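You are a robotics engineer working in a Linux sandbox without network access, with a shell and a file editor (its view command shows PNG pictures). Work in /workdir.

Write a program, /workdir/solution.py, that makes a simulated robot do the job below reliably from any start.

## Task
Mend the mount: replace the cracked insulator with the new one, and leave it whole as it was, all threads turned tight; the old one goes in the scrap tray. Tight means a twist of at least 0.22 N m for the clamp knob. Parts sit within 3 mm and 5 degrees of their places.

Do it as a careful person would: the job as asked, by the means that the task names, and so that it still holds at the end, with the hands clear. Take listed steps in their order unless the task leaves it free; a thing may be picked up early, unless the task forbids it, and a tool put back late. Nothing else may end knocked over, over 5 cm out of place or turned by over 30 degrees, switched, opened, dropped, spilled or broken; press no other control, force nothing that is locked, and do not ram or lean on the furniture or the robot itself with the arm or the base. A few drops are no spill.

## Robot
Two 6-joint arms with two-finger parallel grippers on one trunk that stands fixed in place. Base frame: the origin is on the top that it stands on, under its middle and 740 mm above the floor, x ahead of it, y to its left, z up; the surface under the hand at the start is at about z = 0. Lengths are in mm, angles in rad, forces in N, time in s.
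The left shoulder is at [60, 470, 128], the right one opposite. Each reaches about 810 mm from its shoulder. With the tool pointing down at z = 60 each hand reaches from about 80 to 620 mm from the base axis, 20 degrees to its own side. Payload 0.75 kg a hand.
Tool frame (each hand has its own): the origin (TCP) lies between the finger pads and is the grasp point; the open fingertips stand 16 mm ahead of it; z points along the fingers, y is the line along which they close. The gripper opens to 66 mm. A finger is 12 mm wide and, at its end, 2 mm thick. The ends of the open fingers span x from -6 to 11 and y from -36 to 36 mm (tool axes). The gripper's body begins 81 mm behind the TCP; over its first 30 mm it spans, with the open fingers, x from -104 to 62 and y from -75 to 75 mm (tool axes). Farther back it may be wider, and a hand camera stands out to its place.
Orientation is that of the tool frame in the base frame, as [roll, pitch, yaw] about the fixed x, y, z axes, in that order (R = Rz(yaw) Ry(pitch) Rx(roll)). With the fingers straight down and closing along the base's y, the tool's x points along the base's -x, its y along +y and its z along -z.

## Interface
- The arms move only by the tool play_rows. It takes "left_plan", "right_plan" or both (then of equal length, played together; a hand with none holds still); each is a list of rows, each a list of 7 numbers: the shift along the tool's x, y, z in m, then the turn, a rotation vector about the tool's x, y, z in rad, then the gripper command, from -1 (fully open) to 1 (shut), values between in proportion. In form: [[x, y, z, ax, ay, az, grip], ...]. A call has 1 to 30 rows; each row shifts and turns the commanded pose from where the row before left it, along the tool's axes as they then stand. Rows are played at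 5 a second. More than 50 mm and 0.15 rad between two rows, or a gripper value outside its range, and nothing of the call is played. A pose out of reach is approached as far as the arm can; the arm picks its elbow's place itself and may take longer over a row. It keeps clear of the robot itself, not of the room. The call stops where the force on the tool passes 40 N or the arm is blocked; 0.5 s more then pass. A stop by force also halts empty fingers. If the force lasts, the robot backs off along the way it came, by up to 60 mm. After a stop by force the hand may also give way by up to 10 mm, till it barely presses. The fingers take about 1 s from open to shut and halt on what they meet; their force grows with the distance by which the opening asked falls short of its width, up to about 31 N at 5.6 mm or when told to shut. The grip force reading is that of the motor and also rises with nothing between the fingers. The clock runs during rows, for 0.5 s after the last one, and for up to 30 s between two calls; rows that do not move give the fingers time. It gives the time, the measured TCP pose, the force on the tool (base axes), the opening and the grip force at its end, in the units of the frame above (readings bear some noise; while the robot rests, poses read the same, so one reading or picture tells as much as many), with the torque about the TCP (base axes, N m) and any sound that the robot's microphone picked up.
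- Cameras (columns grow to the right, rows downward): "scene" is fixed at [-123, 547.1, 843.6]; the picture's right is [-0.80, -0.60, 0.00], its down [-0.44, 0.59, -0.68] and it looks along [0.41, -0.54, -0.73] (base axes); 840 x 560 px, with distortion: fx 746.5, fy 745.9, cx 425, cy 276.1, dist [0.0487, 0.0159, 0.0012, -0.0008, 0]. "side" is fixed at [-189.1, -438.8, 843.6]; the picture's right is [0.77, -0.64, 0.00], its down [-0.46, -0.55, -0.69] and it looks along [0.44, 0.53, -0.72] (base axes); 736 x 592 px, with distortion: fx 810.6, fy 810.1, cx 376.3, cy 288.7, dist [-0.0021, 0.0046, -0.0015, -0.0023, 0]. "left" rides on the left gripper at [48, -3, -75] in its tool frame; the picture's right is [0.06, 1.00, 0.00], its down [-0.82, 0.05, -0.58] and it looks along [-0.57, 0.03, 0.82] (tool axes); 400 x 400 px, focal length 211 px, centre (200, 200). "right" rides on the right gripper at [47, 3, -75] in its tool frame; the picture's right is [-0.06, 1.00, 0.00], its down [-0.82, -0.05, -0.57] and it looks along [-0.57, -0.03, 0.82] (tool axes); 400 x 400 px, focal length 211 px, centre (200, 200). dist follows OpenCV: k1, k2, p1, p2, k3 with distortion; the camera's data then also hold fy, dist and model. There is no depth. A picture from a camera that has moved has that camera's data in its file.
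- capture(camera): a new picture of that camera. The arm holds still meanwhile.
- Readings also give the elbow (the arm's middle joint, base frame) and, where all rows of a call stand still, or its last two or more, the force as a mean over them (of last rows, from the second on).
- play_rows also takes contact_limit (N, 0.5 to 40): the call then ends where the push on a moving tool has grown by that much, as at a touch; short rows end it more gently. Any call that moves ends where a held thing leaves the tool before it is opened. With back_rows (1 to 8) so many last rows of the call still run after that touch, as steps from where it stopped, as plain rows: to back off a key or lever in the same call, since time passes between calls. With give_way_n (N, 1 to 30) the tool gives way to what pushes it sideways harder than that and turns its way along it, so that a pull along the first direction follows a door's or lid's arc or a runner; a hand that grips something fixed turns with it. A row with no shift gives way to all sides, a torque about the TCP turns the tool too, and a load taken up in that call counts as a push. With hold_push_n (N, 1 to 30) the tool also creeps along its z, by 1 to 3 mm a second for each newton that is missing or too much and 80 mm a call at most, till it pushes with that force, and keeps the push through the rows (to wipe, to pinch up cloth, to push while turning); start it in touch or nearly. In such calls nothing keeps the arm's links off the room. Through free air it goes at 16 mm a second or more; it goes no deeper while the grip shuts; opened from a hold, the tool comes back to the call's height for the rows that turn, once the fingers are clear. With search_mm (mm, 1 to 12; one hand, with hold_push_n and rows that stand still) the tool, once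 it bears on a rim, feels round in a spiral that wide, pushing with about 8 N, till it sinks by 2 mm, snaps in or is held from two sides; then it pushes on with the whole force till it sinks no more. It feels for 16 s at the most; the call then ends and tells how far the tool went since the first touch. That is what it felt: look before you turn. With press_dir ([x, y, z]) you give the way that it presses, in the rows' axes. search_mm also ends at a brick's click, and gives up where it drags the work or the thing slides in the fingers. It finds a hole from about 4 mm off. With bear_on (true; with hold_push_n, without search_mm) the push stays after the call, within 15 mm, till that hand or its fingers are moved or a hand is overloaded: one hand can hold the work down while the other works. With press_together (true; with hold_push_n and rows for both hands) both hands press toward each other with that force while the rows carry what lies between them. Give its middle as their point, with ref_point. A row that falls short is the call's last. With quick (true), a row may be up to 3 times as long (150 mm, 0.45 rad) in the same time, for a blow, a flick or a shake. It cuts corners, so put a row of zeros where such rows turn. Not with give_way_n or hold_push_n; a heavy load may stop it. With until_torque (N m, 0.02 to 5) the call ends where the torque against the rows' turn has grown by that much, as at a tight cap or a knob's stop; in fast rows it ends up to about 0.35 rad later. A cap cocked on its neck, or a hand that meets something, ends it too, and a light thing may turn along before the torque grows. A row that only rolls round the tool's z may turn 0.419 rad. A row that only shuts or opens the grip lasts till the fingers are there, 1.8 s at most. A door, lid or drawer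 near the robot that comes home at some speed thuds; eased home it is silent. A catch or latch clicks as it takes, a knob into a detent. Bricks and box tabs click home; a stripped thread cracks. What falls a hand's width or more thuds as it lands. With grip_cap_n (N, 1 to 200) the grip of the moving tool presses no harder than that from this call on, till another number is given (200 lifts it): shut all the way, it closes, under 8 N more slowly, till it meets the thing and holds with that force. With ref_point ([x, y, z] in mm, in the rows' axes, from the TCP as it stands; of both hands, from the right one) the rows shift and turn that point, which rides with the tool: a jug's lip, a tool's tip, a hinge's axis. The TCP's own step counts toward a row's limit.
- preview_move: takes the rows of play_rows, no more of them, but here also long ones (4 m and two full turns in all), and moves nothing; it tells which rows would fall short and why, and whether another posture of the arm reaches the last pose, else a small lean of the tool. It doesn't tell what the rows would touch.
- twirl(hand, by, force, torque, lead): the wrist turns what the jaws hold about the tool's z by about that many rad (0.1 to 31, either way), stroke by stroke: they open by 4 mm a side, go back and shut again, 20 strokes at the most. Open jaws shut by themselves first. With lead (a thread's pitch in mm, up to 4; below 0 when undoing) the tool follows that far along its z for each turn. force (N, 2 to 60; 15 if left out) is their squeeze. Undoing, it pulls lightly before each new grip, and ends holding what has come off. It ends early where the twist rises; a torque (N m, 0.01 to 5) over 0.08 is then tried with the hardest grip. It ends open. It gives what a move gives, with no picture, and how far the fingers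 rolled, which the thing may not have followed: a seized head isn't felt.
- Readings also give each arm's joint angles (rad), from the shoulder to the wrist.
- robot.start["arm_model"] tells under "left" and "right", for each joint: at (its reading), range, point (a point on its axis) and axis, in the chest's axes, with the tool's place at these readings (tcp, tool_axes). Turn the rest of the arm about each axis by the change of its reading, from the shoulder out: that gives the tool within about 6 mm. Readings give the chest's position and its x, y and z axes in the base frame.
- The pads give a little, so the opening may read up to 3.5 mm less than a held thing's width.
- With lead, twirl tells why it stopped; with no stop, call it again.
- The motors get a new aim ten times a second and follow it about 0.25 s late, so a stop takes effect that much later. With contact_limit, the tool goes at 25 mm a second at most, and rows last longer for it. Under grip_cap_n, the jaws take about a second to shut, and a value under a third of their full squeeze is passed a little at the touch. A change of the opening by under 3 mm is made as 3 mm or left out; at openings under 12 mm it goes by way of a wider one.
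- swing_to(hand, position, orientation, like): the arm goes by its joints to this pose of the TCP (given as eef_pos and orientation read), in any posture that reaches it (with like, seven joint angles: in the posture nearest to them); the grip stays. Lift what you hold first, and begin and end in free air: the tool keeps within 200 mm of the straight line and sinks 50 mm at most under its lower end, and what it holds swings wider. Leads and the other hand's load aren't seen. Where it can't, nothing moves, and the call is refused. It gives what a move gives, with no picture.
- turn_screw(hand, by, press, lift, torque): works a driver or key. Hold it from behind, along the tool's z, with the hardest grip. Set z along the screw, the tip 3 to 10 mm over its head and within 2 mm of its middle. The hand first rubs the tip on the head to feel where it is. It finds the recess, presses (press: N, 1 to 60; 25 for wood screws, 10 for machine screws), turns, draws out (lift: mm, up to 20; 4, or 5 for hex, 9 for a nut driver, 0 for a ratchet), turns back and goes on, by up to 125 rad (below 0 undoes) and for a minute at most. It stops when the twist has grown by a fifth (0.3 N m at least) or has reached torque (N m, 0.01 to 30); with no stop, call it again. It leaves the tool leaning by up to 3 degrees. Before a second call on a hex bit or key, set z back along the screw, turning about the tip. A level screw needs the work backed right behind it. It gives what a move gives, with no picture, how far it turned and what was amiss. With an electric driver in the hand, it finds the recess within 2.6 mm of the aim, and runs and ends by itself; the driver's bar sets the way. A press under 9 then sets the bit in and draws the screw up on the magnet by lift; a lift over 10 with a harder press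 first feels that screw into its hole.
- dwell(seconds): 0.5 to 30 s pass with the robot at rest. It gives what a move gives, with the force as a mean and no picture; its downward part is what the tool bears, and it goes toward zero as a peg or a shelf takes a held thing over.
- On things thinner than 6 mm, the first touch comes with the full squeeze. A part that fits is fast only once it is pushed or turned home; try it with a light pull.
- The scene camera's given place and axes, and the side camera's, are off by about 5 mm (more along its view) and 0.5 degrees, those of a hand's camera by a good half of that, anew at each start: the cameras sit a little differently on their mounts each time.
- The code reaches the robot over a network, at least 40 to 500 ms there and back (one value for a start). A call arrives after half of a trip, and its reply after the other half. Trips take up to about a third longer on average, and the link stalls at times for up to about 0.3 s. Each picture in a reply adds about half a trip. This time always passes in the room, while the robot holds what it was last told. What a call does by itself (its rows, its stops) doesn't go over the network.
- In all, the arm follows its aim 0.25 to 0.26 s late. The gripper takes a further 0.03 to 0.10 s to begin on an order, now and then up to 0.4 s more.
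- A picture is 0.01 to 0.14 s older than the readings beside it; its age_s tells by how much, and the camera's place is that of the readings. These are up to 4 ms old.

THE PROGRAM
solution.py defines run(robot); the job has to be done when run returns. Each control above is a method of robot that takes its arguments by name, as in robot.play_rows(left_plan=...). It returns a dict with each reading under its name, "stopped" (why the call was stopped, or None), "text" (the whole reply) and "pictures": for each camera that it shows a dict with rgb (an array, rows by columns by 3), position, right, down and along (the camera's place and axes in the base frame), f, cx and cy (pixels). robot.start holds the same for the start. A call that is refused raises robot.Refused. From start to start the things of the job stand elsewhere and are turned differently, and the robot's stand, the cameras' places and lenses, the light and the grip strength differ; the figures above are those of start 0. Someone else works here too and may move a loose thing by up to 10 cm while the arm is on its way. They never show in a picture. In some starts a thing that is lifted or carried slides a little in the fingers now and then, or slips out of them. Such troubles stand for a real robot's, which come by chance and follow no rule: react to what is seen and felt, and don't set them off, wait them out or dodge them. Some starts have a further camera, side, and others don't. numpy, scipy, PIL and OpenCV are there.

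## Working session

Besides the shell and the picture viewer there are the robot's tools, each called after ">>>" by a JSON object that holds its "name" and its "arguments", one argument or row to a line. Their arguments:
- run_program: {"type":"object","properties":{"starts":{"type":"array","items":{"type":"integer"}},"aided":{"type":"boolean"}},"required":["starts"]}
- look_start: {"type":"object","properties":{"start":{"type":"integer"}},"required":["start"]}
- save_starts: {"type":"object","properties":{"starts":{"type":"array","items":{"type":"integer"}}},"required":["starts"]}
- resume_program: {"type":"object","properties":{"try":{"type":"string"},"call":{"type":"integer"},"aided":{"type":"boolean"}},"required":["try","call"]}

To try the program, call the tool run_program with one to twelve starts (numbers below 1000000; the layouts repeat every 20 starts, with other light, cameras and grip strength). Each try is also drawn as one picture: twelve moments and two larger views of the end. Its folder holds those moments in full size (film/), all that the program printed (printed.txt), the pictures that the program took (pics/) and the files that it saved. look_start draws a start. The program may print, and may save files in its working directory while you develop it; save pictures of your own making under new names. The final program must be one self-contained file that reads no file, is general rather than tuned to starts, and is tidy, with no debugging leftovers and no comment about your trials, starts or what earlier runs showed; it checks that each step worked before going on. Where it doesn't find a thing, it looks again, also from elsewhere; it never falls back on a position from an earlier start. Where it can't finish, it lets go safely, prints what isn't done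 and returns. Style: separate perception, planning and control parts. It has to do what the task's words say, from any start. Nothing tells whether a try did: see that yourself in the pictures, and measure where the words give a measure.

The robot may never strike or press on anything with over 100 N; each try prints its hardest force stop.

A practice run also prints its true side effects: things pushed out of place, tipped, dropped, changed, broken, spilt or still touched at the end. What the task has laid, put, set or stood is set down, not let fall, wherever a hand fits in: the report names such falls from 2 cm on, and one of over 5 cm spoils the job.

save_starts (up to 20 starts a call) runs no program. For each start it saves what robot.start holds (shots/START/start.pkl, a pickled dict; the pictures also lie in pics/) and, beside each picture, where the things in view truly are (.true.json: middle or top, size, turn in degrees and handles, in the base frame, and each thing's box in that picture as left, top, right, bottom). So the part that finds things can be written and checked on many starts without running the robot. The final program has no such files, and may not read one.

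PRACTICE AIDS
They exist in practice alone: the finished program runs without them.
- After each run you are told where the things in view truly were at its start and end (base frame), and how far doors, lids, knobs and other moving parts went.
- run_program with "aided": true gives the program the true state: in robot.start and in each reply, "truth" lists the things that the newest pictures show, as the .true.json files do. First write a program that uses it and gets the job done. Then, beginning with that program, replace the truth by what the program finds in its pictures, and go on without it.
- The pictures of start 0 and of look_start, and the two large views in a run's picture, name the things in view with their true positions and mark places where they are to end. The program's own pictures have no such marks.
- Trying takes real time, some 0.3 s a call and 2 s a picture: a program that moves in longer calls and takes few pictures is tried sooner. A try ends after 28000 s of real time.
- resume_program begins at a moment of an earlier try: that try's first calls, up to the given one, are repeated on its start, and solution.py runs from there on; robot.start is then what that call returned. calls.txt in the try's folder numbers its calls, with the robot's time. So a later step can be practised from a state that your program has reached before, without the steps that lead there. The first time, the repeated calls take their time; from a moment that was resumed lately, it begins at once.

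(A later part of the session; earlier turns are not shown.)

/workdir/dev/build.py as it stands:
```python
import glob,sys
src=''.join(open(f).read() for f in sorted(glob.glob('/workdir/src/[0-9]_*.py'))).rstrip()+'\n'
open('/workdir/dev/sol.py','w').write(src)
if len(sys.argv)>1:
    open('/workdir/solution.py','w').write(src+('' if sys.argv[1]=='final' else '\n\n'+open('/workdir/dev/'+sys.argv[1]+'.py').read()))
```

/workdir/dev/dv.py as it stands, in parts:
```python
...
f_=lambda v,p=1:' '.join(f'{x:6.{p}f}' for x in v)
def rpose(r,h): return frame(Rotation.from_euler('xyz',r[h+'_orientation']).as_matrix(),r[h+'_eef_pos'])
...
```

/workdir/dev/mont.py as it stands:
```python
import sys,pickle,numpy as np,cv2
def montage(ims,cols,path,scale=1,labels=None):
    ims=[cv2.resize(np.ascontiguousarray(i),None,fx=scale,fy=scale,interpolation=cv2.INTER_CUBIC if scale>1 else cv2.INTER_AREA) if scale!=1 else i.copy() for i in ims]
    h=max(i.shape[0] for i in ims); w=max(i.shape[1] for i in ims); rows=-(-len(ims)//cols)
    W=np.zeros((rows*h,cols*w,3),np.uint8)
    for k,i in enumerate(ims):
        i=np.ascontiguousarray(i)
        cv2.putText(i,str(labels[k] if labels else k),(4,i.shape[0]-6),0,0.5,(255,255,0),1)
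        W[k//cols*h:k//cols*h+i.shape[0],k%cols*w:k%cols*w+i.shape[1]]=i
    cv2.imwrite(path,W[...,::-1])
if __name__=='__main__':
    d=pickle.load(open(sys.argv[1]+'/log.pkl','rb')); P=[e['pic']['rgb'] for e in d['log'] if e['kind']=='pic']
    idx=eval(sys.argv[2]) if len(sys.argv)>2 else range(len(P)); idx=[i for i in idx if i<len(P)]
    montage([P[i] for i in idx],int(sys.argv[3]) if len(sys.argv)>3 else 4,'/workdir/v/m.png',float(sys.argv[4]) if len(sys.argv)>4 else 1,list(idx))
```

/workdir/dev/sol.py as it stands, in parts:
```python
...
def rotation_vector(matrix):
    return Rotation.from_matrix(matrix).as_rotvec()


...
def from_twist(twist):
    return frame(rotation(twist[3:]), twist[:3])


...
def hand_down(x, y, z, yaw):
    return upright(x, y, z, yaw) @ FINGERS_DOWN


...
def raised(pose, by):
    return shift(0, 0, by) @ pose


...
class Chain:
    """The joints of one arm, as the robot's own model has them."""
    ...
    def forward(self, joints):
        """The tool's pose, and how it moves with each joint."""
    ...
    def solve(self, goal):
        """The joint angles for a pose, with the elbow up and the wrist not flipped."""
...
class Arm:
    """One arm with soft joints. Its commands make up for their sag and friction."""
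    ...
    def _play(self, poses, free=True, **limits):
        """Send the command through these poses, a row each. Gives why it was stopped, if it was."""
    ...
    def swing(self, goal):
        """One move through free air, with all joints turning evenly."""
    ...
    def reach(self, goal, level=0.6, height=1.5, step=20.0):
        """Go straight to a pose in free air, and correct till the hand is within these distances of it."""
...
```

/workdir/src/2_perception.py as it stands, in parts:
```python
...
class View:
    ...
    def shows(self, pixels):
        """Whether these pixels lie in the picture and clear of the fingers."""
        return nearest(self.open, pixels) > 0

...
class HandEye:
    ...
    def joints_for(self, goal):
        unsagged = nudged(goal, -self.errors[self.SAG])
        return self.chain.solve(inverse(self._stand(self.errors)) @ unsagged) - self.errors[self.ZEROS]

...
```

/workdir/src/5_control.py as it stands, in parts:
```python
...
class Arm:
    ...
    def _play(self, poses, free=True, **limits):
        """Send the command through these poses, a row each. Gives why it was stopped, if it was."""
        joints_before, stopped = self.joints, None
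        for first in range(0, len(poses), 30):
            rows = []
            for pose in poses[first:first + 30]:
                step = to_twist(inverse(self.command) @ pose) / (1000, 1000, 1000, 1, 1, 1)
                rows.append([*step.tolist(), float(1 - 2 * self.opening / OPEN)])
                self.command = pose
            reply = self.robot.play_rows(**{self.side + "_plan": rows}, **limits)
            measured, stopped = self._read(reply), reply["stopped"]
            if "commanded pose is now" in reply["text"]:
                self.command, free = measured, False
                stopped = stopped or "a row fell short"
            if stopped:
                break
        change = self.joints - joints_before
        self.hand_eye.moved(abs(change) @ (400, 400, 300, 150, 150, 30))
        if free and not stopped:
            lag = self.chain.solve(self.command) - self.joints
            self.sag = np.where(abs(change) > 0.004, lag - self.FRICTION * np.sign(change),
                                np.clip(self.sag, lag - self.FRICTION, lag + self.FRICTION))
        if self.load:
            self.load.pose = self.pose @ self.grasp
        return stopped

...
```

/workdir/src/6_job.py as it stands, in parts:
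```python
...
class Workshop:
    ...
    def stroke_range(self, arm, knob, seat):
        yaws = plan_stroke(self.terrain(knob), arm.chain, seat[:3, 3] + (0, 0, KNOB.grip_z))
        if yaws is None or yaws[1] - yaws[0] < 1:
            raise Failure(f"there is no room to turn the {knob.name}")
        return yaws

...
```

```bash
            if not self.follows_pull(arm):
                break
            arm.reach(raised(arm.pose, 5), 3, 3)
            arm.roll(first - last)
        else:
            raise Setback(f"the {knob.name} does not take its thread")
        arm.load, knob.mounted = None, True
        height = STUD_TOP - 1
        for _ in range(int(60 / (first - last))):
            height = max(KNOB_SEAT, height - THREAD_PITCH * (first - last) / (2 * np.pi))
            knob.pose = at_height(seat, height)
            arm.set_opening(52)
            arm.roll(wrapped(first - hand_yaw(arm.pose) - np.pi + 0.3) + np.pi - 0.3)
            arm.reach(hand_down(*seat[:2, 3], height + KNOB.grip_z, first), 0.8, 1.5)
            self.shut_on(arm, knob)
            arm.load = None
            if arm.roll(last - first, 0.15, THREAD_PITCH, until_torque=TIGHTENING_TORQUE):
                break
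        knob.pose = seat
        arm.load, arm.grasp = knob, inverse(arm.pose) @ seat
        self.let_go(arm)
        knob.pose = seat

    def take_off(self, thing):
        arm = self.arms_for(thing.middle())[0]
        if thing.shape is KNOB:
            self.unscrew(arm, thing)
        else:
            self.pick(arm, thing)
        self.park(arm)

    def scrap(self, thing, tray):
        arm = self.fetch(thing, tray.middle())
        for _ in range(ATTEMPTS):
            pose = upright(*tray.pose[:2, 3], TRAY_FLOOR)
            hand = plan_turn(self.terrain(thing, tray), arm.chain, thing.shape, pose, arm.grasp, arm.chain.bearing(tray.middle()))
            self.travel(arm, raised(hand, 110))
            if self.observer.confirm(self.look(arm), tray):
                break
            raise Setback("the tray is not where it was")
        self.observer.things.remove(tray)
        try:
            self.set_down(arm, self.hand_for(arm, upright(*tray.pose[:2, 3], TRAY_FLOOR), hand_yaw(hand)) @ arm.grasp)
        except Setback as s:
            print(s)
        self.observer.things.append(tray)


def run(robot):
    shop = Workshop(robot)
    observer = shop.observer
    knobs = [Thing("clamp knob", KNOB) for _ in STUD_PLACES]
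    insulators = [Thing("insulator", SOUND_INSULATOR) for _ in STUD_PLACES]
    bar, holder = Thing("feed bar", BAR), Thing("holder", HOLDER)
    seats = {bar: shift(0, 0, BAR_SEAT), holder: shift(0, 0, HOLDER_SEAT)}
    for knob, old, y in zip(knobs, insulators, STUD_PLACES):
        seats.update({knob: shift(0, y, KNOB_SEAT), old: shift(0, y, PLATE_TOP)})
    views = shop.survey(seats)
    seats = {part: part.pose for part in seats}
    spare, tray = Thing("new insulator", SOUND_INSULATOR), Thing("scrap tray", TRAY)
    for thing in (spare, tray):
        if not observer.spot(views, thing):
            shop.find(thing)
    reds = [np.mean([observer.redness(view, old) for view in views]) for old in insulators]
    print(reds)
    cracked = insulators[np.argmin(reds)]
    cracked.name, cracked.shape = "cracked insulator", CRACKED_INSULATOR
    for part in (*knobs, holder, bar):
        shop.take_off(part)
    shop.scrap(cracked, tray)
    shop.put_on(spare, seats[cracked])
    for part in (bar, holder):
        shop.put_on(part, seats[part])
    for knob in knobs:
        shop.screw_on(knob, seats[knob])
    shop.withdraw()
E
python - <<'E'
p='/workdir/src/2_perception.py'; s=open(p).read()
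s=s.replace("        self.knows_fingers = False\n","        self.knows_fingers = self.knows_mount = False\n")
s=s.replace("        self.covariance = (self.covariance + self.covariance.T) / 2\n","        self.covariance = (self.covariance + self.covariance.T) / 2\n        self.knows_mount = True\n")
s=s.replace("        self.tint = self._tints()\n","        self.tint = self._tints()\n        self.shows_mount = self.shows_load = False\n")
open(p,'w').write(s)
p='/workdir/src/3_observer.py'; s=open(p).read()
s=s.replace("                arm.grasp = inverse(arm.pose) @ fit.pose\n","                arm.grasp, arm.load.pose = inverse(arm.pose) @ fit.pose, fit.pose\n")
open(p,'w').write(s)
E
cat > dev/tail.py <<'E'
# ---- development logging (not part of the final program)
import pickle as _pk, time as _tm, traceback as _tb
_f = lambda v, p=1: ' '.join(f'{x:.{p}f}' for x in v)
_LOG, _S = [], dict(n=0, depth=0, truth=None, shop=None, t=0)


def _say(*a):
    print(f"[{_S['n']:3d}]" + '  ' * _S['depth'], *a)


class _Proxy:
    def __init__(s, robot):
        s._r, s.start, s.Refused = robot, robot.start, robot.Refused

    def __getattr__(s, name):
        def call(**kw):
            r = getattr(s._r, name)(**kw)
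            _S['n'] += 1
            _LOG.append(dict(kind=name, n=_S['n'], kw=kw, r=r))
            if r.get('truth'):
                _S['truth'] = r['truth']
            if name != 'capture' and (r.get('stopped') or 'sound' in r or 'short' in r['text']):
                _say('!!', r.get('stopped'), '|', r.get('sound'), '|', [l for l in r['text'].split('\n') if not l.startswith(('left_', 'right_', 'chest', 'time'))])
            return r
        return call


def _name(x):
    if isinstance(x, Thing): return x.name
    if isinstance(x, Arm): return x.side
    if isinstance(x, np.ndarray) and x.shape == (4, 4): return '(' + _f(x[:3, 3]) + f' yaw {np.degrees(hand_yaw(x)):.0f} lean {np.degrees(min(lean_of(x), np.pi - lean_of(x))):.1f})'
    if isinstance(x, np.ndarray) and x.ndim == 1: return '[' + _f(x) + ']'
    if isinstance(x, (float, np.floating)): return f'{x:.2f}'
    if isinstance(x, (list, dict)): return f'<{len(x)}>'
    if isinstance(x, View): return 'view'
    return str(x)


def _wrap(cls, name, after=None, before=True):
    old = getattr(cls, name)

    def new(self, *a, **k):
        if before:
            _say(name, *[_name(x) for x in a], *[f'{q}={_name(x)}' for q, x in k.items()])
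        _S['depth'] += before
        n0 = _S['n']
        try:
            r = old(self, *a, **k)
        except (Setback, Failure) as e:
            if not getattr(e, 'told', 0):
                e.told = 1; _say('RAISED', type(e).__name__, e)
            raise
        finally:
            _S['depth'] -= before
        if after:
            _S['calls'] = _S['n'] - n0
            after(self, r, *a, **k)
        return r
    setattr(cls, name, new)


def _true(name, pose):
    key = {'new insulator': 'insulator', 'feed bar': 'copper feed bar', 'holder': 'electrode holder'}.get(name, name)
    c = [t for t in _S['truth'] or [] if t['name'] == key and 'centre' in t]
    if not c or 'off' not in _S: return ''
    t = min(c, key=lambda t: np.linalg.norm(np.array(t['centre'][:2]) - pose[:2, 3]))
    return f" TRUE {_f(carry(_S['off'], t['centre'])[:2])} foot {t['foot_top_z'][0]} tilt {t['tilt']}"


def _err(arm, goal):
    p = arm.pose
    return f"e {_f(p[:3, 3] - goal[:3, 3])} | {_f(np.degrees(rotation_vector(p[:3, :3] @ goal[:3, :3].T)))} F {_f(arm.reply[arm.side + '_wrist_force'], 0)} w {arm.width}"


_fits = []
_fit0 = fit_pose


def fit_pose(view, thing, *a, **k):
    r = _fit0(view, thing, *a, **k)
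    _fits.append((thing.name, r))
    del _fits[:-12]
    return r


def _fitstr(name):
    c = [r for n, r in _fits if n == name]
    return f'{name} {c[-1].support:.2f}/{c[-1].count} d {_f(c[-1].twist[:3])} | {_f(np.degrees(c[-1].twist[3:]))}' if c else ''


def _looked(obs, view, arm):
    _LOG[-1].update(view_pose=view.pose.copy(), X=arm.hand_eye.camera_on_hand(), width=arm.width, side=arm.side,
                    things=[(t.name, t.pose.copy()) for t in obs.things], load=arm.load and arm.load.name)
    if obs.plate and 'off' not in _S:
        c = [t for t in _S['truth0'] or [] if t['name'] == 'copper feed bar']
        if c: _S['off'] = obs.plate.pose @ shift(-c[0]['centre'][0], -c[0]['centre'][1], 0)
    s = f"look {arm.side} {_name(arm.pose)} {'' if view.shows_mount else 'NO'} {_fitstr('mount')}"
    if arm.load:
        s += f"\n{' ' * (8 + 2 * _S['depth'])}{'' if view.shows_load else 'NO'} {_fitstr(arm.load.name)} grasp {_f(arm.grasp[:3, 3])} at {_name(arm.load.pose)}" + _true(arm.load.name, arm.load.pose)
    _say(s)
    _fits.clear()


_wrap(Observer, 'look', _looked, False)
_wrap(Observer, 'confirm', lambda o, r, view, t, *a: _say('confirm', r, _fitstr(t.name), _name(t.pose), _true(t.name, t.pose)), False)
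_wrap(Observer, 'spot', lambda o, r, views, t, *a, **k: _say('spot', t.name, r, _name(t.pose), _true(t.name, t.pose)), False)
_wrap(Observer, 'spot_mount', lambda o, r, *a: _say('mount', r and _name(o.plate.pose)), False)
_wrap(Observer, 'looks_bare', lambda o, r, *a: r or _say('NOT BARE'), False)
_wrap(Observer, 'add_relief', lambda o, r, *a: (_say('relief', len(o.relief)), _LOG[-1].update(relief=o.relief)), False)
_wrap(HandEye, 'learn_fingers', lambda e, r, *a: _say('fingers', e.knows_fingers, _f(e.errors[18:21]), _f(np.degrees(e.errors[21:]), 2)), False)
_wrap(Arm, 'reach', lambda arm, r, goal, *a, **k: _S['calls'] and (len(a) == 0 or a[0] < 1 or _S['calls'] > 3) and _say('reach', _name(goal), f"n={_S['calls']}", _err(arm, goal)), False)
_wrap(Arm, 'aim', lambda arm, r, goal, *a, **k: k.get('free', True) or _say('press', _name(goal), _err(arm, goal)), False)
_wrap(Arm, 'roll', lambda arm, r, angle, *a, **k: arm.opening or _say(f'roll {angle:.2f}', _name(arm.pose), 'F', _f(arm.reply[arm.side + '_wrist_force'], 0), 'T', arm.reply[arm.side + '_torque'], 'w', arm.width), False)
for _n, _v in list(vars(Workshop).items()):
    if callable(_v) and _n not in ('__init__', 'terrain', 'arms_for', 'check_load', 'facing', 'hand_for', 'stroke_range', 'shut_on', 'follows_pull', 'let_go', 'lift'):
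        _wrap(Workshop, _n)
_run = run


def run(robot):
    _S['truth0'] = robot.start.get('truth')
    t0 = _tm.process_time()
    try:
        _run(_Proxy(robot))
    except Exception:
        _tb.print_exc(); print(_tb.format_exc())
    finally:
        print('calls', _S['n'], 'cpu', round(_tm.process_time() - t0))
        _pk.dump(dict(log=_LOG, start=robot.start), open('log.pkl', 'wb'))
E
python dev/build.py tail; python -c "import solution"; python - <<'E'
import pickle,glob
for f in glob.glob('/workdir/runs/*/log.pkl'):
    d=pickle.load(open(f,'rb')); L=d['log'] if isinstance(d,dict) else d
    seen=set()
    for e in L:
        for l in e['r'].get('text','').split('\n'):
            if not l.startswith(('left_','right_','chest','time')) and l[:60] not in seen: seen.add(l[:60]); print(f[14:25],l[:400])
E
```

```text
007_start6/ right joints allow a turn about the tool's z of: [2.618, -3.491]
007_start6/ left joints allow a turn about the tool's z of: [4.189, -1.92]
007_start6/ left joints allow a turn about the tool's z of: [2.094, -4.014]
007_start6/ left joints allow a turn about the tool's z of: [5.76, -0.175]
007_start6/ left joints allow a turn about the tool's z of: [1.92, -4.014]
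007_start6/ right hand out of reach, approached as far as the arm can: row 14 (row 14: the arm would meet the other arm; short by 16.0 mm and 0.087 rad)
007_start6/ right joints allow a turn about the tool's z of: [3.316, -2.618]
003_start6/ right joints allow a turn about the tool's z of: [2.618, -3.491]
003_start6/ left joints allow a turn about the tool's z of: [4.189, -1.745]
003_start6/ left joints allow a turn about the tool's z of: [4.014, -1.92]
003_start6/ left hand out of reach, approached as far as the arm can: row 5 (row 5: the arm is stretched; short by 8.0 mm and 0.0 rad)
003_start6/ left joints allow a turn about the tool's z of: [3.316, -2.618]
003_start6/ left joints allow a turn about the tool's z of: [2.443, -3.491]
003_start6/ left joints allow a turn about the tool's z of: [2.618, -3.491]
003_start6/ left joints allow a turn about the tool's z of: [4.887, -1.047]
003_start6/ left joints allow a turn about the tool's z of: [0.0, 0.0]
003_start6/ left joints allow a turn about the tool's z of: [5.76, -0.349]
003_start6/ left joints allow a turn about the tool's z of: [3.665, -2.443]
003_start6/ left joints allow a turn about the tool's z of: [3.665, -2.269]
003_start6/ left joints allow a turn about the tool's z of: [3.491, -2.443]
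003_start6/ left joints allow a turn about the tool's z of: [3.84, -2.094]
003_start6/ left joints allow a turn about the tool's z of: [3.84, -2.269]
004_start6/ right joints allow a turn about the tool's z of: [2.618, -3.491]
004_start6/ left joints allow a turn about the tool's z of: [4.014, -1.92]
004_start6/ left joints allow a turn about the tool's z of: [4.189, -1.745]
004_start6/ left joints allow a turn about the tool's z of: [2.618, -3.491]
006_start6/ right joints allow a turn about the tool's z of: [2.618, -3.491]
006_start6/ left joints allow a turn about the tool's z of: [4.189, -1.92]
006_start6/ left joints allow a turn about the tool's z of: [4.014, -1.92]
006_start6/ fingers rolled: -4.102
006_start6/ strokes: 6
006_start6/ fingers rolled: -1.623
006_start6/ strokes: 2
006_start6/ stopped: the grip shut on nothing
009_start6/ right joints allow a turn about the tool's z of: [2.618, -3.491]
009_start6/ left joints allow a turn about the tool's z of: [4.189, -1.92]
009_start6/ left joints allow a turn about the tool's z of: [2.094, -3.84]
009_start6/ left joints allow a turn about the tool's z of: [5.934, 0.0]
009_start6/ left joints allow a turn about the tool's z of: [4.014, -1.92]
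009_start6/ left joints allow a turn about the tool's z of: [4.189, -1.745]
009_start6/ left joints allow a turn about the tool's z of: [3.84, -2.269]
009_start6/ right joints allow a turn about the tool's z of: [1.92, -4.189]
009_start6/ right joints allow a turn about the tool's z of: [0.175, -5.934]
009_start6/ right joints allow a turn about the tool's z of: [3.84, -2.094]
009_start6/ right joints allow a turn about the tool's z of: [2.094, -4.014]
009_start6/ right joints allow a turn about the tool's z of: [2.269, -3.84]
009_start6/ right joints allow a turn about the tool's z of: [2.094, -3.84]
009_start6/ left joints allow a turn about the tool's z of: [2.443, -3.491]
009_start6/ left joints allow a turn about the tool's z of: [2.793, -3.142]
009_start6/ left joints allow a turn about the tool's z of: [2.793, -3.316]
009_start6/ left joints allow a turn about the tool's z of: [2.269, -3.84]
009_start6/ left joints allow a turn about the tool's z of: [2.094, -4.014]
```

```bash
cd /workdir; grep -rh -i "commanded" runs/*/printed.txt runs/*/calls.txt | head -5; python - <<'E'
import pickle,glob
for f in glob.glob('/workdir/runs/*/log.pkl'):
    d=pickle.load(open(f,'rb')); L=d['log'] if isinstance(d,dict) else d
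    for e in L:
        t=e['r'].get('text','')
        if 'short' in t or e['r'].get('stopped'): print(f, [ (k,v) for k,v in e['r'].items() if not k.startswith(('left_','right_','chest','text','truth'))]); 
E
```

```text
STOPPED stopped in row 14 (left hand): the arm was blocked (hand on the other arm); the commanded pose is now the measured one
/workdir/runs/007_start6/log.pkl [('stopped', None), ('time', 122.0), ('right hand out of reach, approached as far as the arm can', 'row 14 (row 14: the arm would meet the other arm; short by 16.0 mm and 0.087 rad)'), ("right joints allow a turn about the tool's z of", [3.316, -2.618])]
/workdir/runs/007_start6/log.pkl [('stopped', None), ('time', 122.0), ('right hand out of reach, approached as far as the arm can', 'row 14 (row 14: the arm would meet the other arm; short by 16.0 mm and 0.087 rad)'), ("right joints allow a turn about the tool's z of", [3.316, -2.618])]
/workdir/runs/003_start6/log.pkl [('stopped', None), ('time', 11.4), ('left hand out of reach, approached as far as the arm can', 'row 5 (row 5: the arm is stretched; short by 8.0 mm and 0.0 rad)'), ("left joints allow a turn about the tool's z of", [4.189, -1.745])]
/workdir/runs/003_start6/log.pkl [('stopped', None), ('time', 11.4), ('left hand out of reach, approached as far as the arm can', 'row 5 (row 5: the arm is stretched; short by 8.0 mm and 0.0 rad)'), ("left joints allow a turn about the tool's z of", [4.189, -1.745])]
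/workdir/runs/003_start6/log.pkl [('stopped', None), ('time', 103.0), ('left hand out of reach, approached as far as the arm can', 'row 1 (row 1: joint 5 at its end (1 is at the shoulder); short by 15.0 mm and 0.017 rad)'), ("left joints allow a turn about the tool's z of", [3.84, -2.094])]
/workdir/runs/003_start6/log.pkl [('stopped', None), ('time', 105.7), ('left hand out of reach, approached as far as the arm can', 'row 1 (row 1: joint 5 at its end (1 is at the shoulder); short by 4.0 mm and 0.017 rad)'), ("left joints allow a turn about the tool's z of", [3.84, -2.094])]
/workdir/runs/006_start6/log.pkl [('stopped', 'the grip shut on nothing'), ('time', 177.4), ('fingers rolled', -1.623), ('strokes', 2)]
/workdir/runs/006_start6/log.pkl [('stopped', 'the grip shut on nothing'), ('time', 177.4), ('fingers rolled', -1.623), ('strokes', 2)]
```

```bash
cd /workdir; python - <<'E'
p='/workdir/src/5_control.py'; s=open(p).read()
s=s.replace('''            if "commanded pose is now" in reply["text"]:
                self.command, free = measured, False
                stopped = stopped or "a row fell short"
''','''            if "commanded pose is now the measured" in reply["text"]:
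                self.command = measured
            elif "out of reach" in reply["text"]:
                self.command, stopped = self.chain.forward(self.joints + self.sag)[0], stopped or "out of reach"
''')
open(p,'w').write(s)
E
python dev/build.py tail
```

```text
(no output)
```

>>> {"name": "run_program", "arguments": {
  "starts": [6],
  "aided": true
}}

```text
start 6: the program ran to its end; ended at 35 s after 19 calls; force stops 0; side effects: none; picture: runs/010_start6/film.png
truly, at the start (base frame, mm): insulator middle [250.0, 192.0, 23.0], turned -78.0 degrees; insulator middle [280.0, -55.0, 38.0], turned -90.0 degrees; copper feed bar middle [280.0, 0.0, 64.0], turned -90.0 degrees; electrode holder middle [280.0, 0.0, 79.0], turned -90.0 degrees; clamp knob middle [280.0, 55.0, 94.0], turned -90.0 degrees; clamp knob middle [280.0, -55.0, 94.0], turned -90.0 degrees; cracked insulator middle [280.0, 55.0, 38.0], turned -90.0 degrees; scrap tray top [332.0, -228.0, 4.0], turned -128.0 degrees; scrap tray middle [332.0, -228.0, 18.0], turned -128.0 degrees; leaflet middle [582.0, -28.0, 133.0], turned -99.0 degrees
truly, at the end (base frame, mm): insulator middle [250.0, 192.0, 23.0], turned -78.0 degrees; insulator middle [280.0, -55.0, 38.0], turned -90.0 degrees; copper feed bar middle [280.0, 0.0, 64.0], turned -90.0 degrees; electrode holder middle [280.0, 0.0, 79.0], turned -90.0 degrees; clamp knob middle [280.0, 55.0, 94.0], turned -90.0 degrees; clamp knob middle [280.0, -55.0, 94.0], turned -90.0 degrees; cracked insulator middle [280.0, 55.0, 38.0], turned -90.0 degrees; scrap tray top [332.0, -228.0, 4.0], turned -128.0 degrees; scrap tray middle [332.0, -228.0, 18.0], turned -128.0 degrees
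2 lean 2.3)  mount 0.91/102 d -9.4 -8.8 0.0 | -0.7 0.9 -3.4
[ 15]   travel left (170.0 90.0 250.0 yaw -0 lean 0.0) 10 10
[ 17]   look left (168.7 90.2 248.8 yaw -0 lean 0.5)  mount 1.00/114 d -0.4 1.0 0.2 | 0.1 0.3 0.1
[ 17]   travel left (170.0 160.0 250.0 yaw -0 lean 0.0) 10 10
[ 19]   look left (167.9 156.6 249.0 yaw 0 lean 0.2)  mount 1.00/110 d 0.9 -0.3 0.9 | -0.2 0.0 0.0
[ 19]   relief 136
[ 19] spot new insulator True (243.5 186.1 -0.7 yaw -0 lean 0.3)  TRUE 243.6 185.7 foot 0.0 tilt 0
solution.py:583: RuntimeWarning: overflow encountered in multiply
  gaps *= np.linalg.norm(middles - view.eye, axis=1) / view.focal[0]
[ 19] spot scrap tray True (330.8 -242.5 -1.4 yaw 142 lean 0.2)  TRUE 327.8 -233.8 foot 0.0 tilt 0
[np.float64(0.7861403637496411), np.float64(0.046806441449298596)]
[ 19] take_off clamp knob
[ 19]   unscrew right clamp knob
[ 19]     RAISED Failure there is no room to turn the clamp knob
Traceback (most recent call last):
  File "solution.py", line 1618, in run
    _run(_Proxy(robot))
    ~~~~^^^^^^^^^^^^^^^
  File "solution.py", line 1485, in run
    shop.take_off(part)
    ~~~~~~~~~~~~~^^^^^^
  File "solution.py", line 1542, in new
    r = old(self, *a, **k)
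  File "solution.py", line 1443, in take_off
    self.unscrew(arm, thing)
    ~~~~~~~~~~~~^^^^^^^^^^^^
  File "solution.py", line 1542, in new
    r = old(self, *a, **k)
  File "solution.py", line 1388, in unscrew
    first, last = self.stroke_range(arm, knob, knob.pose)
                  ~~~~~~~~~~~~~~~~~^^^^^^^^^^^^^^^^^^^^^^
  File "solution.py", line 1383, in stroke_range
    raise Failure(f"there is no room to turn the {knob.name}")
<run_path>.Failure: there is no room to turn the clamp knob
Traceback (most recent call last):
  File "solution.py", line 1618, in run
    _run(_Proxy(robot))
    ~~~~^^^^^^^^^^^^^^^
  File "solution.py", line 1485, in run
    shop.take_off(part)
    ~~~~~~~~~~~~~^^^^^^
  File "solution.py", line 1542, in new
    r = old(self, *a, **k)
  File "solution.py", line 1443, in take_off
    self.unscrew(arm, thing)
    ~~~~~~~~~~~~^^^^^^^^^^^^
  File "solution.py", line 1542, in new
    r = old(self, *a, **k)
  File "solution.py", line 1388, in unscrew
    first, last = self.stroke_range(arm, knob, knob.pose)
                  ~~~~~~~~~~~~~~~~~^^^^^^^^^^^^^^^^^^^^^^
  File "solution.py", line 1383, in stroke_range
    raise Failure(f"there is no room to turn the {knob.name}")
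<run_path>.Failure: there is no room to turn the clamp knob

calls 19 cpu 14
```

```bash
cd /workdir; wc -l src/*; sed -i 's/seat\[:3, 3\] + (0, 0, KNOB.grip_z))/seat[:3, 3] + (0, 0, KNOB.grip_z + 5))/' src/6_job.py; python - <<'E'
p='/workdir/src/2_perception.py'; s=open(p).read()
s=s.replace('''    gaps *= np.linalg.norm(middles - view.eye, axis=1) / view.focal[0]
    places = places[view.shows(pixels) & (gaps < 0.5 * thing.shape.size[0])]''','''    half_width = 0.5 * thing.shape.size[0] * view.focal[0] / np.linalg.norm(middles - view.eye, axis=1)
    places = places[view.shows(pixels) & (gaps < half_width)]''')
open(p,'w').write(s)
E
python dev/build.py tail; cat runs/010_start6/printed.txt | head -30
```

```text
  178 src/0_head.py
  173 src/1_shapes.py
  370 src/2_perception.py
  141 src/3_observer.py
  147 src/4_planning.py
  123 src/5_control.py
  360 src/6_job.py
 1492 total
[  0] survey <6>
[  1]   fingers True 0.7 0.5 -0.2 -0.02 0.07 -0.31
[  1]   look left (320.2 151.5 255.6 yaw -0 lean 0.8) NO 
[  3]   fingers True -0.2 -2.6 0.6 0.08 -0.01 -0.15
[  3]   look right (334.1 -119.0 254.4 yaw 0 lean 0.9) NO 
[  6]   mount (274.6 -6.1 0.0 yaw 0 lean 0.0)
[  6]   travel right (201.1 -164.9 250.0 yaw 65 lean 0.0) 10 10
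[  8]   look right (187.4 -161.2 250.1 yaw 60 lean 2.2)  mount 0.37/43 d -21.4 55.4 31.8 | 4.9 -1.5 6.1
[  8]   travel right (170.0 -90.0 250.0 yaw -0 lean 0.0) 10 10
[ 10]   look right (167.8 -89.8 245.9 yaw -0 lean 0.7)  mount 1.00/113 d 0.4 -1.6 1.1 | -0.4 0.4 -0.1
[ 10]   travel right (170.0 -160.0 250.0 yaw -0 lean 0.0) 10 10
[ 12]   look right (168.7 -157.3 250.9 yaw 1 lean 0.4)  mount 1.00/111 d -0.3 -0.2 -0.7 | -0.2 0.3 -0.0
[ 12]   relief 86
[ 12]   travel left (202.6 153.4 250.0 yaw -66 lean 0.0) 10 10
[ 12]     withdraw
[ 12]       travel right (274.8 -470.0 305.0 yaw -0 lean 0.0) 15 15
[ 15]   look left (193.2 152.8 248.8 yaw -62 lean 2.3)  mount 0.91/102 d -9.4 -8.8 0.0 | -0.7 0.9 -3.4
[ 15]   travel left (170.0 90.0 250.0 yaw -0 lean 0.0) 10 10
[ 17]   look left (168.7 90.2 248.8 yaw -0 lean 0.5)  mount 1.00/114 d -0.4 1.0 0.2 | 0.1 0.3 0.1
[ 17]   travel left (170.0 160.0 250.0 yaw -0 lean 0.0) 10 10
[ 19]   look left (167.9 156.6 249.0 yaw 0 lean 0.2)  mount 1.00/110 d 0.9 -0.3 0.9 | -0.2 0.0 0.0
[ 19]   relief 136
[ 19] spot new insulator True (243.5 186.1 -0.7 yaw -0 lean 0.3)  TRUE 243.6 185.7 foot 0.0 tilt 0
solution.py:583: RuntimeWarning: overflow encountered in multiply
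  gaps *= np.linalg.norm(middles - view.eye, axis=1) / view.focal[0]
[ 19] spot scrap tray True (330.8 -242.5 -1.4 yaw 142 lean 0.2)  TRUE 327.8 -233.8 foot 0.0 tilt 0
[np.float64(0.7861403637496411), np.float64(0.046806441449298596)]
[ 19] take_off clamp knob
[ 19]   unscrew right clamp knob
[ 19]     RAISED Failure there is no room to turn the clamp knob
```

>>> {"name": "run_program", "arguments": {
  "starts": [6],
  "aided": true
}}

```text
start 6: the program ran to its end; ended at 157 s after 81 calls; force stops 0; side effects: none; picture: runs/011_start6/film.png
truly, at the start (base frame, mm): insulator middle [250.0, 192.0, 23.0], turned -78.0 degrees; insulator middle [280.0, -55.0, 38.0], turned -90.0 degrees; copper feed bar middle [280.0, 0.0, 64.0], turned -90.0 degrees; electrode holder middle [280.0, 0.0, 79.0], turned -90.0 degrees; clamp knob middle [280.0, 55.0, 94.0], turned -90.0 degrees; clamp knob middle [280.0, -55.0, 94.0], turned -90.0 degrees; cracked insulator middle [280.0, 55.0, 38.0], turned -90.0 degrees; scrap tray top [332.0, -228.0, 4.0], turned -128.0 degrees; scrap tray middle [332.0, -228.0, 18.0], turned -128.0 degrees; leaflet middle [582.0, -28.0, 133.0], turned -99.0 degrees
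truly, at the end (base frame, mm): insulator middle [250.0, 192.0, 23.0], turned -78.0 degrees; insulator middle [280.0, -55.0, 38.0], turned -90.0 degrees; copper feed bar middle [280.0, 0.0, 64.0], turned -90.0 degrees; electrode holder middle [280.0, 0.0, 79.0], turned -90.0 degrees; clamp knob middle [280.0, 55.0, 94.0], turned -90.0 degrees; clamp knob middle [146.0, -186.0, 16.0], turned -140.0 degrees; cracked insulator middle [280.0, 55.0, 38.0], turned -90.0 degrees; scrap tray top [332.0, -228.0, 4.0], turned -128.0 degrees; scrap tray middle [332.0, -228.0, 18.0], turned -128.0 degrees; leaflet middle [582.0, -28.0, 133.0], turned -99.0 degrees
ach (274.9 -61.1 107.9 yaw -92 lean 0.0) n=5 e 0.5 -0.5 2.4 | 0.1 -0.1 0.0 F -5 -10 -3 w 52.1
[ 58]     roll 5.40 (273.9 -60.6 111.1 yaw -144 lean 0.2) F -3 -6 4 T [0.42, 0.09, -0.07] w 36.0
[ 59]     press (273.9 -60.6 118.1 yaw -144 lean 0.2) e -0.3 -0.3 -5.9 | -0.4 0.1 0.2 F -2 -1 -20 w 36.0
[ 64]     reach (274.9 -61.1 109.2 yaw -92 lean 0.0) n=2 e -0.0 -0.5 -1.1 | 0.1 -0.1 0.1 F 3 5 4 w 52.1
[ 66]     roll 5.40 (273.1 -60.7 109.0 yaw -143 lean 0.2) F -3 -3 -2 T [0.27, 0.15, -0.04] w 35.3
[ 67]     press (273.1 -60.7 116.0 yaw -143 lean 0.2) e 0.2 -0.2 -6.9 | -0.3 0.1 -0.0 F -3 -3 -21 w 35.3
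[ 72]     reach (274.9 -61.1 110.4 yaw -92 lean 0.0) n=2 e -0.1 -0.3 -0.6 | -0.2 -0.0 0.1 F -1 -1 -3 w 51.4
[ 74]     roll 5.40 (274.3 -60.3 110.9 yaw -143 lean 0.1) F -3 -5 -1 T [0.25, -0.06, -0.04] w 35.0
[ 75]     press (274.3 -60.3 117.9 yaw -143 lean 0.1) e -0.2 -1.0 -3.7 | -0.4 0.1 0.1 F -0 -1 -6 w 35.0
[ 80]     reach (274.9 -61.1 111.7 yaw -92 lean 0.0) n=2 e 0.0 -0.2 -1.3 | 0.1 0.0 0.0 F 4 8 3 w 52.1
[ 81]     RAISED Setback the fingers missed the clamp knob
Traceback (most recent call last):
  File "solution.py", line 1618, in run
    _run(_Proxy(robot))
    ~~~~^^^^^^^^^^^^^^^
  File "solution.py", line 1485, in run
    shop.take_off(part)
    ~~~~~~~~~~~~~^^^^^^
  File "solution.py", line 1542, in new
    r = old(self, *a, **k)
  File "solution.py", line 1443, in take_off
    self.unscrew(arm, thing)
    ~~~~~~~~~~~~^^^^^^^^^^^^
  File "solution.py", line 1542, in new
    r = old(self, *a, **k)
  File "solution.py", line 1393, in unscrew
    self.shut_on(arm, knob)
    ~~~~~~~~~~~~^^^^^^^^^^^
  File "solution.py", line 1237, in shut_on
    raise Setback(f"the fingers missed the {thing.name}")
<run_path>.Setback: the fingers missed the clamp knob
Traceback (most recent call last):
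  File "solution.py", line 1618, in run
    _run(_Proxy(robot))
    ~~~~^^^^^^^^^^^^^^^
  File "solution.py", line 1485, in run
    shop.take_off(part)
    ~~~~~~~~~~~~~^^^^^^
  File "solution.py", line 1542, in new
    r = old(self, *a, **k)
  File "solution.py", line 1443, in take_off
    self.unscrew(arm, thing)
    ~~~~~~~~~~~~^^^^^^^^^^^^
  File "solution.py", line 1542, in new
    r = old(self, *a, **k)
  File "solution.py", line 1393, in unscrew
    self.shut_on(arm, knob)
    ~~~~~~~~~~~~^^^^^^^^^^^
  File "solution.py", line 1237, in shut_on
    raise Setback(f"the fingers missed the {thing.name}")
<run_path>.Setback: the fingers missed the clamp knob

calls 81 cpu 18
```

```bash
cd /workdir; sed -n '27,100p' runs/011_start6/printed.txt | cut -c1-200 | grep -v '^  '
```

```text
[ 19]   unscrew right clamp knob
[ 19]     travel right (274.9 -61.1 142.0 yaw -92 lean 0.0)
[ 19]       withdraw
[ 19]         travel left (274.8 470.0 305.0 yaw -0 lean 0.0) 15 15
[ 23]     look right (278.9 -60.1 141.3 yaw -92 lean 0.6)  mount 1.00/120 d -2.4 0.1 -0.5 | -0.2 -0.0 0.1
[ 25]     reach (274.9 -61.1 104.0 yaw -92 lean 0.0) n=2 e 0.7 -0.0 -1.0 | -0.1 -0.1 -0.1 F 2 1 3 w 66.1
[ 27]     roll 5.40 (273.9 -60.6 103.1 yaw -144 lean 0.3) F -1 -1 6 T [0.27, -0.14, -0.08] w 35.7
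[ 28]     press (273.9 -60.6 110.1 yaw -144 lean 0.3) e 0.1 -0.2 -7.0 | -0.3 0.3 0.2 F -2 -4 -19 w 35.7
[ 34]     reach (274.9 -61.1 105.3 yaw -92 lean 0.0) n=3 e -0.1 -0.3 0.8 | 0.2 -0.1 -0.0 F 6 12 2 w 51.8
[ 36]     roll 5.40 (273.8 -61.1 107.6 yaw -144 lean 0.4) F 2 6 0 T [0.4, 0.05, -0.06] w 35.0
[ 37]     press (273.8 -61.1 114.6 yaw -144 lean 0.4) e 0.1 -0.1 -6.9 | -0.0 -0.0 0.3 F 4 9 -11 w 35.0
[ 45]     reach (274.9 -61.1 106.6 yaw -92 lean 0.0) n=5 e -1.2 -1.7 -2.2 | -0.7 0.5 0.1 F -4 -6 -1 w 52.1
[ 47]     roll 5.40 (272.1 -61.6 105.6 yaw -144 lean 1.1) F -0 3 9 T [0.22, -0.16, -0.06] w 35.3
[ 48]     press (272.1 -61.6 112.6 yaw -144 lean 1.1) e 0.1 -0.1 -6.9 | -0.3 0.2 0.5 F 1 0 -12 w 35.3
[ 56]     reach (274.9 -61.1 107.9 yaw -92 lean 0.0) n=5 e 0.5 -0.5 2.4 | 0.1 -0.1 0.0 F -5 -10 -3 w 52.1
[ 58]     roll 5.40 (273.9 -60.6 111.1 yaw -144 lean 0.2) F -3 -6 4 T [0.42, 0.09, -0.07] w 36.0
[ 59]     press (273.9 -60.6 118.1 yaw -144 lean 0.2) e -0.3 -0.3 -5.9 | -0.4 0.1 0.2 F -2 -1 -20 w 36.0
[ 64]     reach (274.9 -61.1 109.2 yaw -92 lean 0.0) n=2 e -0.0 -0.5 -1.1 | 0.1 -0.1 0.1 F 3 5 4 w 52.1
[ 66]     roll 5.40 (273.1 -60.7 109.0 yaw -143 lean 0.2) F -3 -3 -2 T [0.27, 0.15, -0.04] w 35.3
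[ 67]     press (273.1 -60.7 116.0 yaw -143 lean 0.2) e 0.2 -0.2 -6.9 | -0.3 0.1 -0.0 F -3 -3 -21 w 35.3
[ 72]     reach (274.9 -61.1 110.4 yaw -92 lean 0.0) n=2 e -0.1 -0.3 -0.6 | -0.2 -0.0 0.1 F -1 -1 -3 w 51.4
[ 74]     roll 5.40 (274.3 -60.3 110.9 yaw -143 lean 0.1) F -3 -5 -1 T [0.25, -0.06, -0.04] w 35.0
[ 75]     press (274.3 -60.3 117.9 yaw -143 lean 0.1) e -0.2 -1.0 -3.7 | -0.4 0.1 0.1 F -0 -1 -6 w 35.0
[ 80]     reach (274.9 -61.1 111.7 yaw -92 lean 0.0) n=2 e 0.0 -0.2 -1.3 | 0.1 0.0 0.0 F 4 8 3 w 52.1
[ 81]     RAISED Setback the fingers missed the clamp knob
Traceback (most recent call last):
<run_path>.Setback: the fingers missed the clamp knob
Traceback (most recent call last):
<run_path>.Setback: the fingers missed the clamp knob

calls 81 cpu 18
```

View /workdir/runs/011_start6/film.png

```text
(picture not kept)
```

```bash
cd /workdir; cat > dev/an8.py <<'E'
from dv import *
import sys
d=pickle.load(open(sys.argv[1]+'/log.pkl','rb')); s=d['start']; a,b=int(sys.argv[2]),int(sys.argv[3])
ch={h:Chain(s['arm_model'][h],np.array(s['chest position'])) for h in('left','right')}; cmd={h:rpose(s,h) for h in ch}; q={h:ch[h].solve(cmd[h]) for h in ch}; qc=dict(q)
for e in d['log']:
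    if e['kind']!='play_rows': continue
    h='left' if 'left_plan' in e['kw'] else 'right'; rows=e['kw'][h+'_plan']
    for r in rows: cmd[h]=cmd[h]@from_twist(np.array(r[:6])*(1000,1000,1000,1,1,1))
    if e['r']['stopped']: cmd[h]=rpose(e['r'],h)
    n=ch[h].solve(rpose(e['r'],h)); c=ch[h].solve(cmd[h])
    if a<=e['n']<=b: print(e['n'],h[0],'%2d'%len(rows),'w%3.0f'%e['r'][h+'_width'],'dcmd',f_(np.clip((c-qc[h])*1e3,-999,999)[:5],0),'| dq',f_(np.clip((n-q[h])*1e3,-999,999)[:5],0),'| lag',f_((c-n)*1e3,0))
    q[h]=n; qc[h]=c
E
python dev/an8.py runs/011_start6 0 81 | sed 's/   */ /g'
```

```text
2 l 18 w 66 dcmd -887 -649 523 -2 109 | dq -912 -640 521 15 108 | lag 25 -9 1 -17 1 19
4 r 20 w 66 dcmd -909 -786 720 -3 49 | dq -935 -782 724 15 43 | lag 26 -4 -4 -18 6 22
7 r 18 w 66 dcmd 999 391 -169 -20 -214 | dq 999 370 -160 -43 -206 | lag -4 18 -13 5 -2 -0
9 r 10 w 66 dcmd 89 221 -272 38 79 | dq 89 225 -275 35 74 | lag -4 14 -10 9 4 5
11 r 4 w 66 dcmd -74 -241 268 5 -41 | dq -67 -215 254 5 -37 | lag -11 -12 4 9 0 -9
13 r 18 w 66 dcmd -999 -331 135 -1 212 | dq -999 -334 138 24 207 | lag 18 -8 1 -15 5 14
14 l 19 w 66 dcmd 999 423 -206 -20 -214 | dq 999 403 -197 -38 -210 | lag -0 10 -8 1 -3 -1
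16 l 10 w 66 dcmd 97 166 -208 43 40 | dq 97 162 -201 36 34 | lag 0 15 -15 8 3 1
18 l 4 w 66 dcmd -71 -241 271 7 -53 | dq -58 -217 262 8 -59 | lag -13 -10 -6 8 8 -10
20 l 18 w 66 dcmd -999 -325 117 -2 228 | dq -999 -322 107 24 234 | lag 19 -14 4 -18 2 17
21 r 25 w 66 dcmd 999 833 -437 -25 -394 | dq 999 813 -427 -38 -384 | lag 3 12 -8 -2 -5 5
22 r 2 w 66 dcmd -22 -11 -2 21 -4 | dq -14 1 -2 10 -14 | lag -4 -0 -9 9 6 -2
24 r 6 w 66 dcmd 6 34 97 6 -103 | dq 0 19 84 10 -97 | lag 1 16 4 5 -1 3
25 r 2 w 66 dcmd 0 4 7 -8 -6 | dq 1 6 7 -5 -8 | lag 1 14 4 3 1 -3
26 r 4 w 36 dcmd 0 0 0 0 0 | dq 2 1 1 1 0 | lag -1 12 3 2 1 -5
27 r 14 w 36 dcmd 0 -1 -3 -1 4 | dq 1 0 -4 0 5 | lag -2 11 4 1 -1 -18
28 r 5 w 36 dcmd 1 -23 -21 4 29 | dq -1 4 -7 1 10 | lag -0 -16 -10 3 19 4
29 r 2 w 36 dcmd -1 20 11 1 -14 | dq 0 0 -0 0 0 | lag -1 4 1 5 4 -0
30 r 4 w 52 dcmd 0 0 0 0 0 | dq 1 1 -2 -2 5 | lag -2 2 3 6 -0 -1
31 r 14 w 52 dcmd -0 -0 0 1 0 | dq -0 0 1 3 1 | lag -2 2 3 4 -1 10
32 r 2 w 52 dcmd -3 -19 11 -4 -14 | dq 0 -0 0 -3 -5 | lag -6 -17 13 2 -10 -8
33 r 2 w 52 dcmd -3 -11 9 1 -11 | dq -3 -1 10 -0 -12 | lag -5 -26 12 4 -8 -8
34 r 2 w 52 dcmd 3 -9 -6 0 9 | dq 1 -14 4 -0 -3 | lag -3 -21 2 5 4 -6
35 r 4 w 35 dcmd 0 0 0 0 0 | dq -0 -2 2 3 -1 | lag -3 -20 -0 2 5 -5
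36 r 14 w 35 dcmd 0 -1 -3 -1 4 | dq 0 -1 -3 2 3 | lag -3 -19 -1 -1 6 -14
37 r 3 w 35 dcmd -1 -7 -13 5 19 | dq -0 -0 -0 -0 0 | lag -4 -27 -13 5 24 1
38 r 2 w 35 dcmd -0 15 18 -0 -24 | dq 0 -0 0 -0 -0 | lag -4 -11 4 4 1 -3
39 r 4 w 52 dcmd 0 0 0 0 0 | dq 0 -1 3 1 0 | lag -4 -10 2 4 1 -4
40 r 14 w 52 dcmd -0 -0 0 1 0 | dq -1 -1 0 1 1 | lag -4 -10 1 3 -0 13
41 r 2 w 52 dcmd 1 17 -10 -7 10 | dq 0 0 -1 -7 1 | lag -3 7 -8 4 8 -3
42 r 2 w 52 dcmd -0 8 -10 4 4 | dq 0 5 -13 1 10 | lag -3 10 -5 7 2 -8
43 r 2 w 52 dcmd -0 3 9 -1 -13 | dq 0 0 2 1 -11 | lag -3 13 3 5 0 -5
44 r 2 w 52 dcmd -0 3 0 -1 12 | dq 0 -0 2 -1 -1 | lag -4 15 1 5 14 -5
45 r 2 w 52 dcmd -0 3 -3 1 6 | dq 0 8 -1 1 17 | lag -4 10 -0 5 3 -4
46 r 4 w 35 dcmd 0 0 0 0 0 | dq -0 -1 2 -2 -2 | lag -4 11 -2 6 5 -6
47 r 14 w 35 dcmd 0 -1 -3 -1 4 | dq 3 3 -9 4 10 | lag -7 7 4 1 -2 -18
48 r 5 w 35 dcmd 3 -23 -22 4 25 | dq -1 4 -7 1 9 | lag -3 -19 -12 5 14 2
49 r 2 w 35 dcmd -1 20 11 1 -15 | dq -1 -1 1 2 -1 | lag -3 1 -1 4 0 -4
50 r 4 w 52 dcmd 0 0 0 0 0 | dq -0 0 -1 -0 1 | lag -3 1 -0 4 -0 -3
51 r 14 w 52 dcmd -0 -0 0 1 0 | dq -0 -1 1 -0 -1 | lag -3 1 -1 5 1 10
52 r 2 w 52 dcmd -4 -22 15 -7 -28 | dq -2 0 2 -3 -19 | lag -5 -21 13 1 -8 -3
53 r 2 w 52 dcmd 2 -12 10 -2 -4 | dq -1 -6 12 -2 -10 | lag -2 -28 10 1 -2 -2
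54 r 2 w 52 dcmd 1 -6 -8 1 13 | dq 0 -10 2 -1 5 | lag -1 -24 -1 2 7 -1
55 r 2 w 52 dcmd 1 24 -5 1 1 | dq 1 -0 -1 -1 3 | lag -1 -0 -5 4 5 -0
56 r 2 w 52 dcmd -0 4 -4 1 -4 | dq -0 -0 -6 -0 3 | lag -1 4 -3 5 -2 -1
57 r 4 w 36 dcmd 0 0 0 0 0 | dq 3 0 0 0 -1 | lag -4 4 -4 5 -1 -4
58 r 14 w 36 dcmd 0 -1 -3 -1 4 | dq -2 -0 -4 4 4 | lag -2 3 -3 -0 -2 -16
59 r 5 w 36 dcmd -0 -24 -16 3 27 | dq 1 2 -7 -2 11 | lag -4 -23 -12 5 15 -2
60 r 2 w 36 dcmd 1 17 12 -2 -13 | dq 0 -0 0 -0 -0 | lag -3 -6 -1 3 2 -2
61 r 4 w 52 dcmd 0 0 0 0 0 | dq 0 -1 1 -0 -1 | lag -3 -5 -2 3 3 -2
62 r 14 w 52 dcmd -0 -0 0 1 0 | dq -0 -0 -1 0 4 | lag -3 -5 -1 4 -1 11
63 r 2 w 52 dcmd -4 11 12 -3 -18 | dq -4 -1 1 -1 -13 | lag -3 7 10 2 -6 -3
64 r 2 w 52 dcmd 3 3 7 1 -4 | dq 1 1 14 -0 -11 | lag -1 9 3 3 0 -3
65 r 4 w 36 dcmd 0 0 0 0 0 | dq 2 1 -0 1 0 | lag -3 8 4 2 0 -4
66 r 14 w 35 dcmd 0 -1 -3 -1 4 | dq 1 -1 -3 2 4 | lag -4 8 3 -1 -0 -8
67 r 5 w 35 dcmd 1 -25 -21 4 28 | dq -0 3 -6 -0 8 | lag -2 -20 -12 3 20 0
68 r 2 w 35 dcmd -0 19 13 -0 -16 | dq 0 -0 0 0 -0 | lag -3 -1 0 3 4 -1
69 r 4 w 51 dcmd 0 0 0 0 0 | dq -1 0 -1 0 2 | lag -2 -2 1 2 2 -0
70 r 14 w 51 dcmd -0 -0 0 1 0 | dq -1 1 -2 0 7 | lag -2 -3 4 3 -5 13
71 r 2 w 51 dcmd -2 -12 2 -6 -5 | dq -0 -2 3 -2 -4 | lag -4 -13 3 -0 -6 -0
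72 r 2 w 51 dcmd 0 -1 -4 0 -6 | dq 0 0 -1 -3 -4 | lag -4 -14 0 3 -8 -5
73 r 4 w 35 dcmd 0 0 0 0 0 | dq 1 -1 2 4 -3 | lag -4 -13 -1 -1 -5 -5
74 r 14 w 35 dcmd 0 -1 -3 -1 4 | dq 0 -0 -4 -1 2 | lag -4 -13 -1 -1 -3 -12
75 r 3 w 35 dcmd 2 -5 -17 3 23 | dq -0 -1 -9 -1 17 | lag -2 -18 -9 3 2 -1
76 r 2 w 35 dcmd -0 14 9 -1 -7 | dq 0 -0 -1 -1 -1 | lag -3 -4 1 2 -4 -1
77 r 4 w 52 dcmd 0 0 0 0 0 | dq -0 -0 1 1 -1 | lag -2 -3 0 1 -3 -0
78 r 14 w 52 dcmd -0 -0 0 1 0 | dq -1 -1 1 1 -3 | lag -2 -2 -1 1 0 13
79 r 2 w 52 dcmd -1 4 12 -2 -18 | dq -0 1 -3 -0 -7 | lag -3 1 14 -1 -11 1
80 r 2 w 52 dcmd 0 -5 11 -1 -3 | dq -1 -0 15 -1 -8 | lag -2 -4 9 -1 -5 -1
81 r 4 w 0 dcmd 0 0 0 0 0 | dq 0 -1 3 -2 -2 | lag -2 -3 6 1 -4 -1
```

```bash
cd /workdir; cat > dev/x1.py <<'E'
_f = lambda v, p=1: ' '.join(f'{x:5.{p}f}' for x in v)
def run(robot):
    arms=[Arm(robot,'left'),Arm(robot,'right')]
    for a in arms: a.swing(a.home)
    for a,goals in ((arms[0],[(230,105,118,1.0),(200,0,115,-1.57)]),(arms[1],[(230,-55,118,2.5)])):
        fk=lambda q:a.chain.forward(q)[0]
        for g in goals:
            G=hand_down(*g); a.swing(raised(G,60)); a.reach(raised(G,25),2,3)
            goal=a.hand_eye.joints_for(G); d=np.sign(a.hand_eye.joints_for(raised(G,-10))-goal); d[[0,3,5]]=1
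            print(a.side,g,d,_f((a.hand_eye.joints_for(raised(G,-10))-goal)*1e3))
            for name,back,n,still in (('A',[14,48,35,18,35,20],2,1),('B',[14,48,35,18,35,20],5,1),('C',[14,48,35,18,35,20],1,2)):
                back=d*np.array(back)*1e-3; c=goal+a.sag+d*a.FRICTION
                for k in range(5):
                    a._play([fk(c-back)]*2+[fk(c-back*(1-(i+1)/n)) for i in range(n)]+[fk(c)]*still)
                    e=a.joints-goal; p=a.pose
                    print(name,k,'q',_f(e*1e3),'| tcp',_f(p[:3,3]-G[:3,3]),'|',_f(np.degrees(rotation_vector(p[:3,:3]@G[:3,:3].T)),2))
                    if k<4: c=c-e*(1 if k==0 else .7)
                robot.capture(camera=a.side); a._play([a.command],free=False); p=a.pose; print('   later',_f(p[:3,3]-G[:3,3]))
                low=a.hand_eye.joints_for(raised(G,-10))-goal
                for half in (.5,1):
                    a._play([fk(c+low*(half-.25)),fk(c+low*half),fk(c+low*half)]); p=a.pose; print('   down',_f(p[:3,3]-G[:3,3]),'q',_f((a.joints-goal-low*half)*1e3))
            a.reach(raised(G,60),4,5)
        a.swing(a.home)
E
python dev/build.py x1
```

```text
(no output)
```

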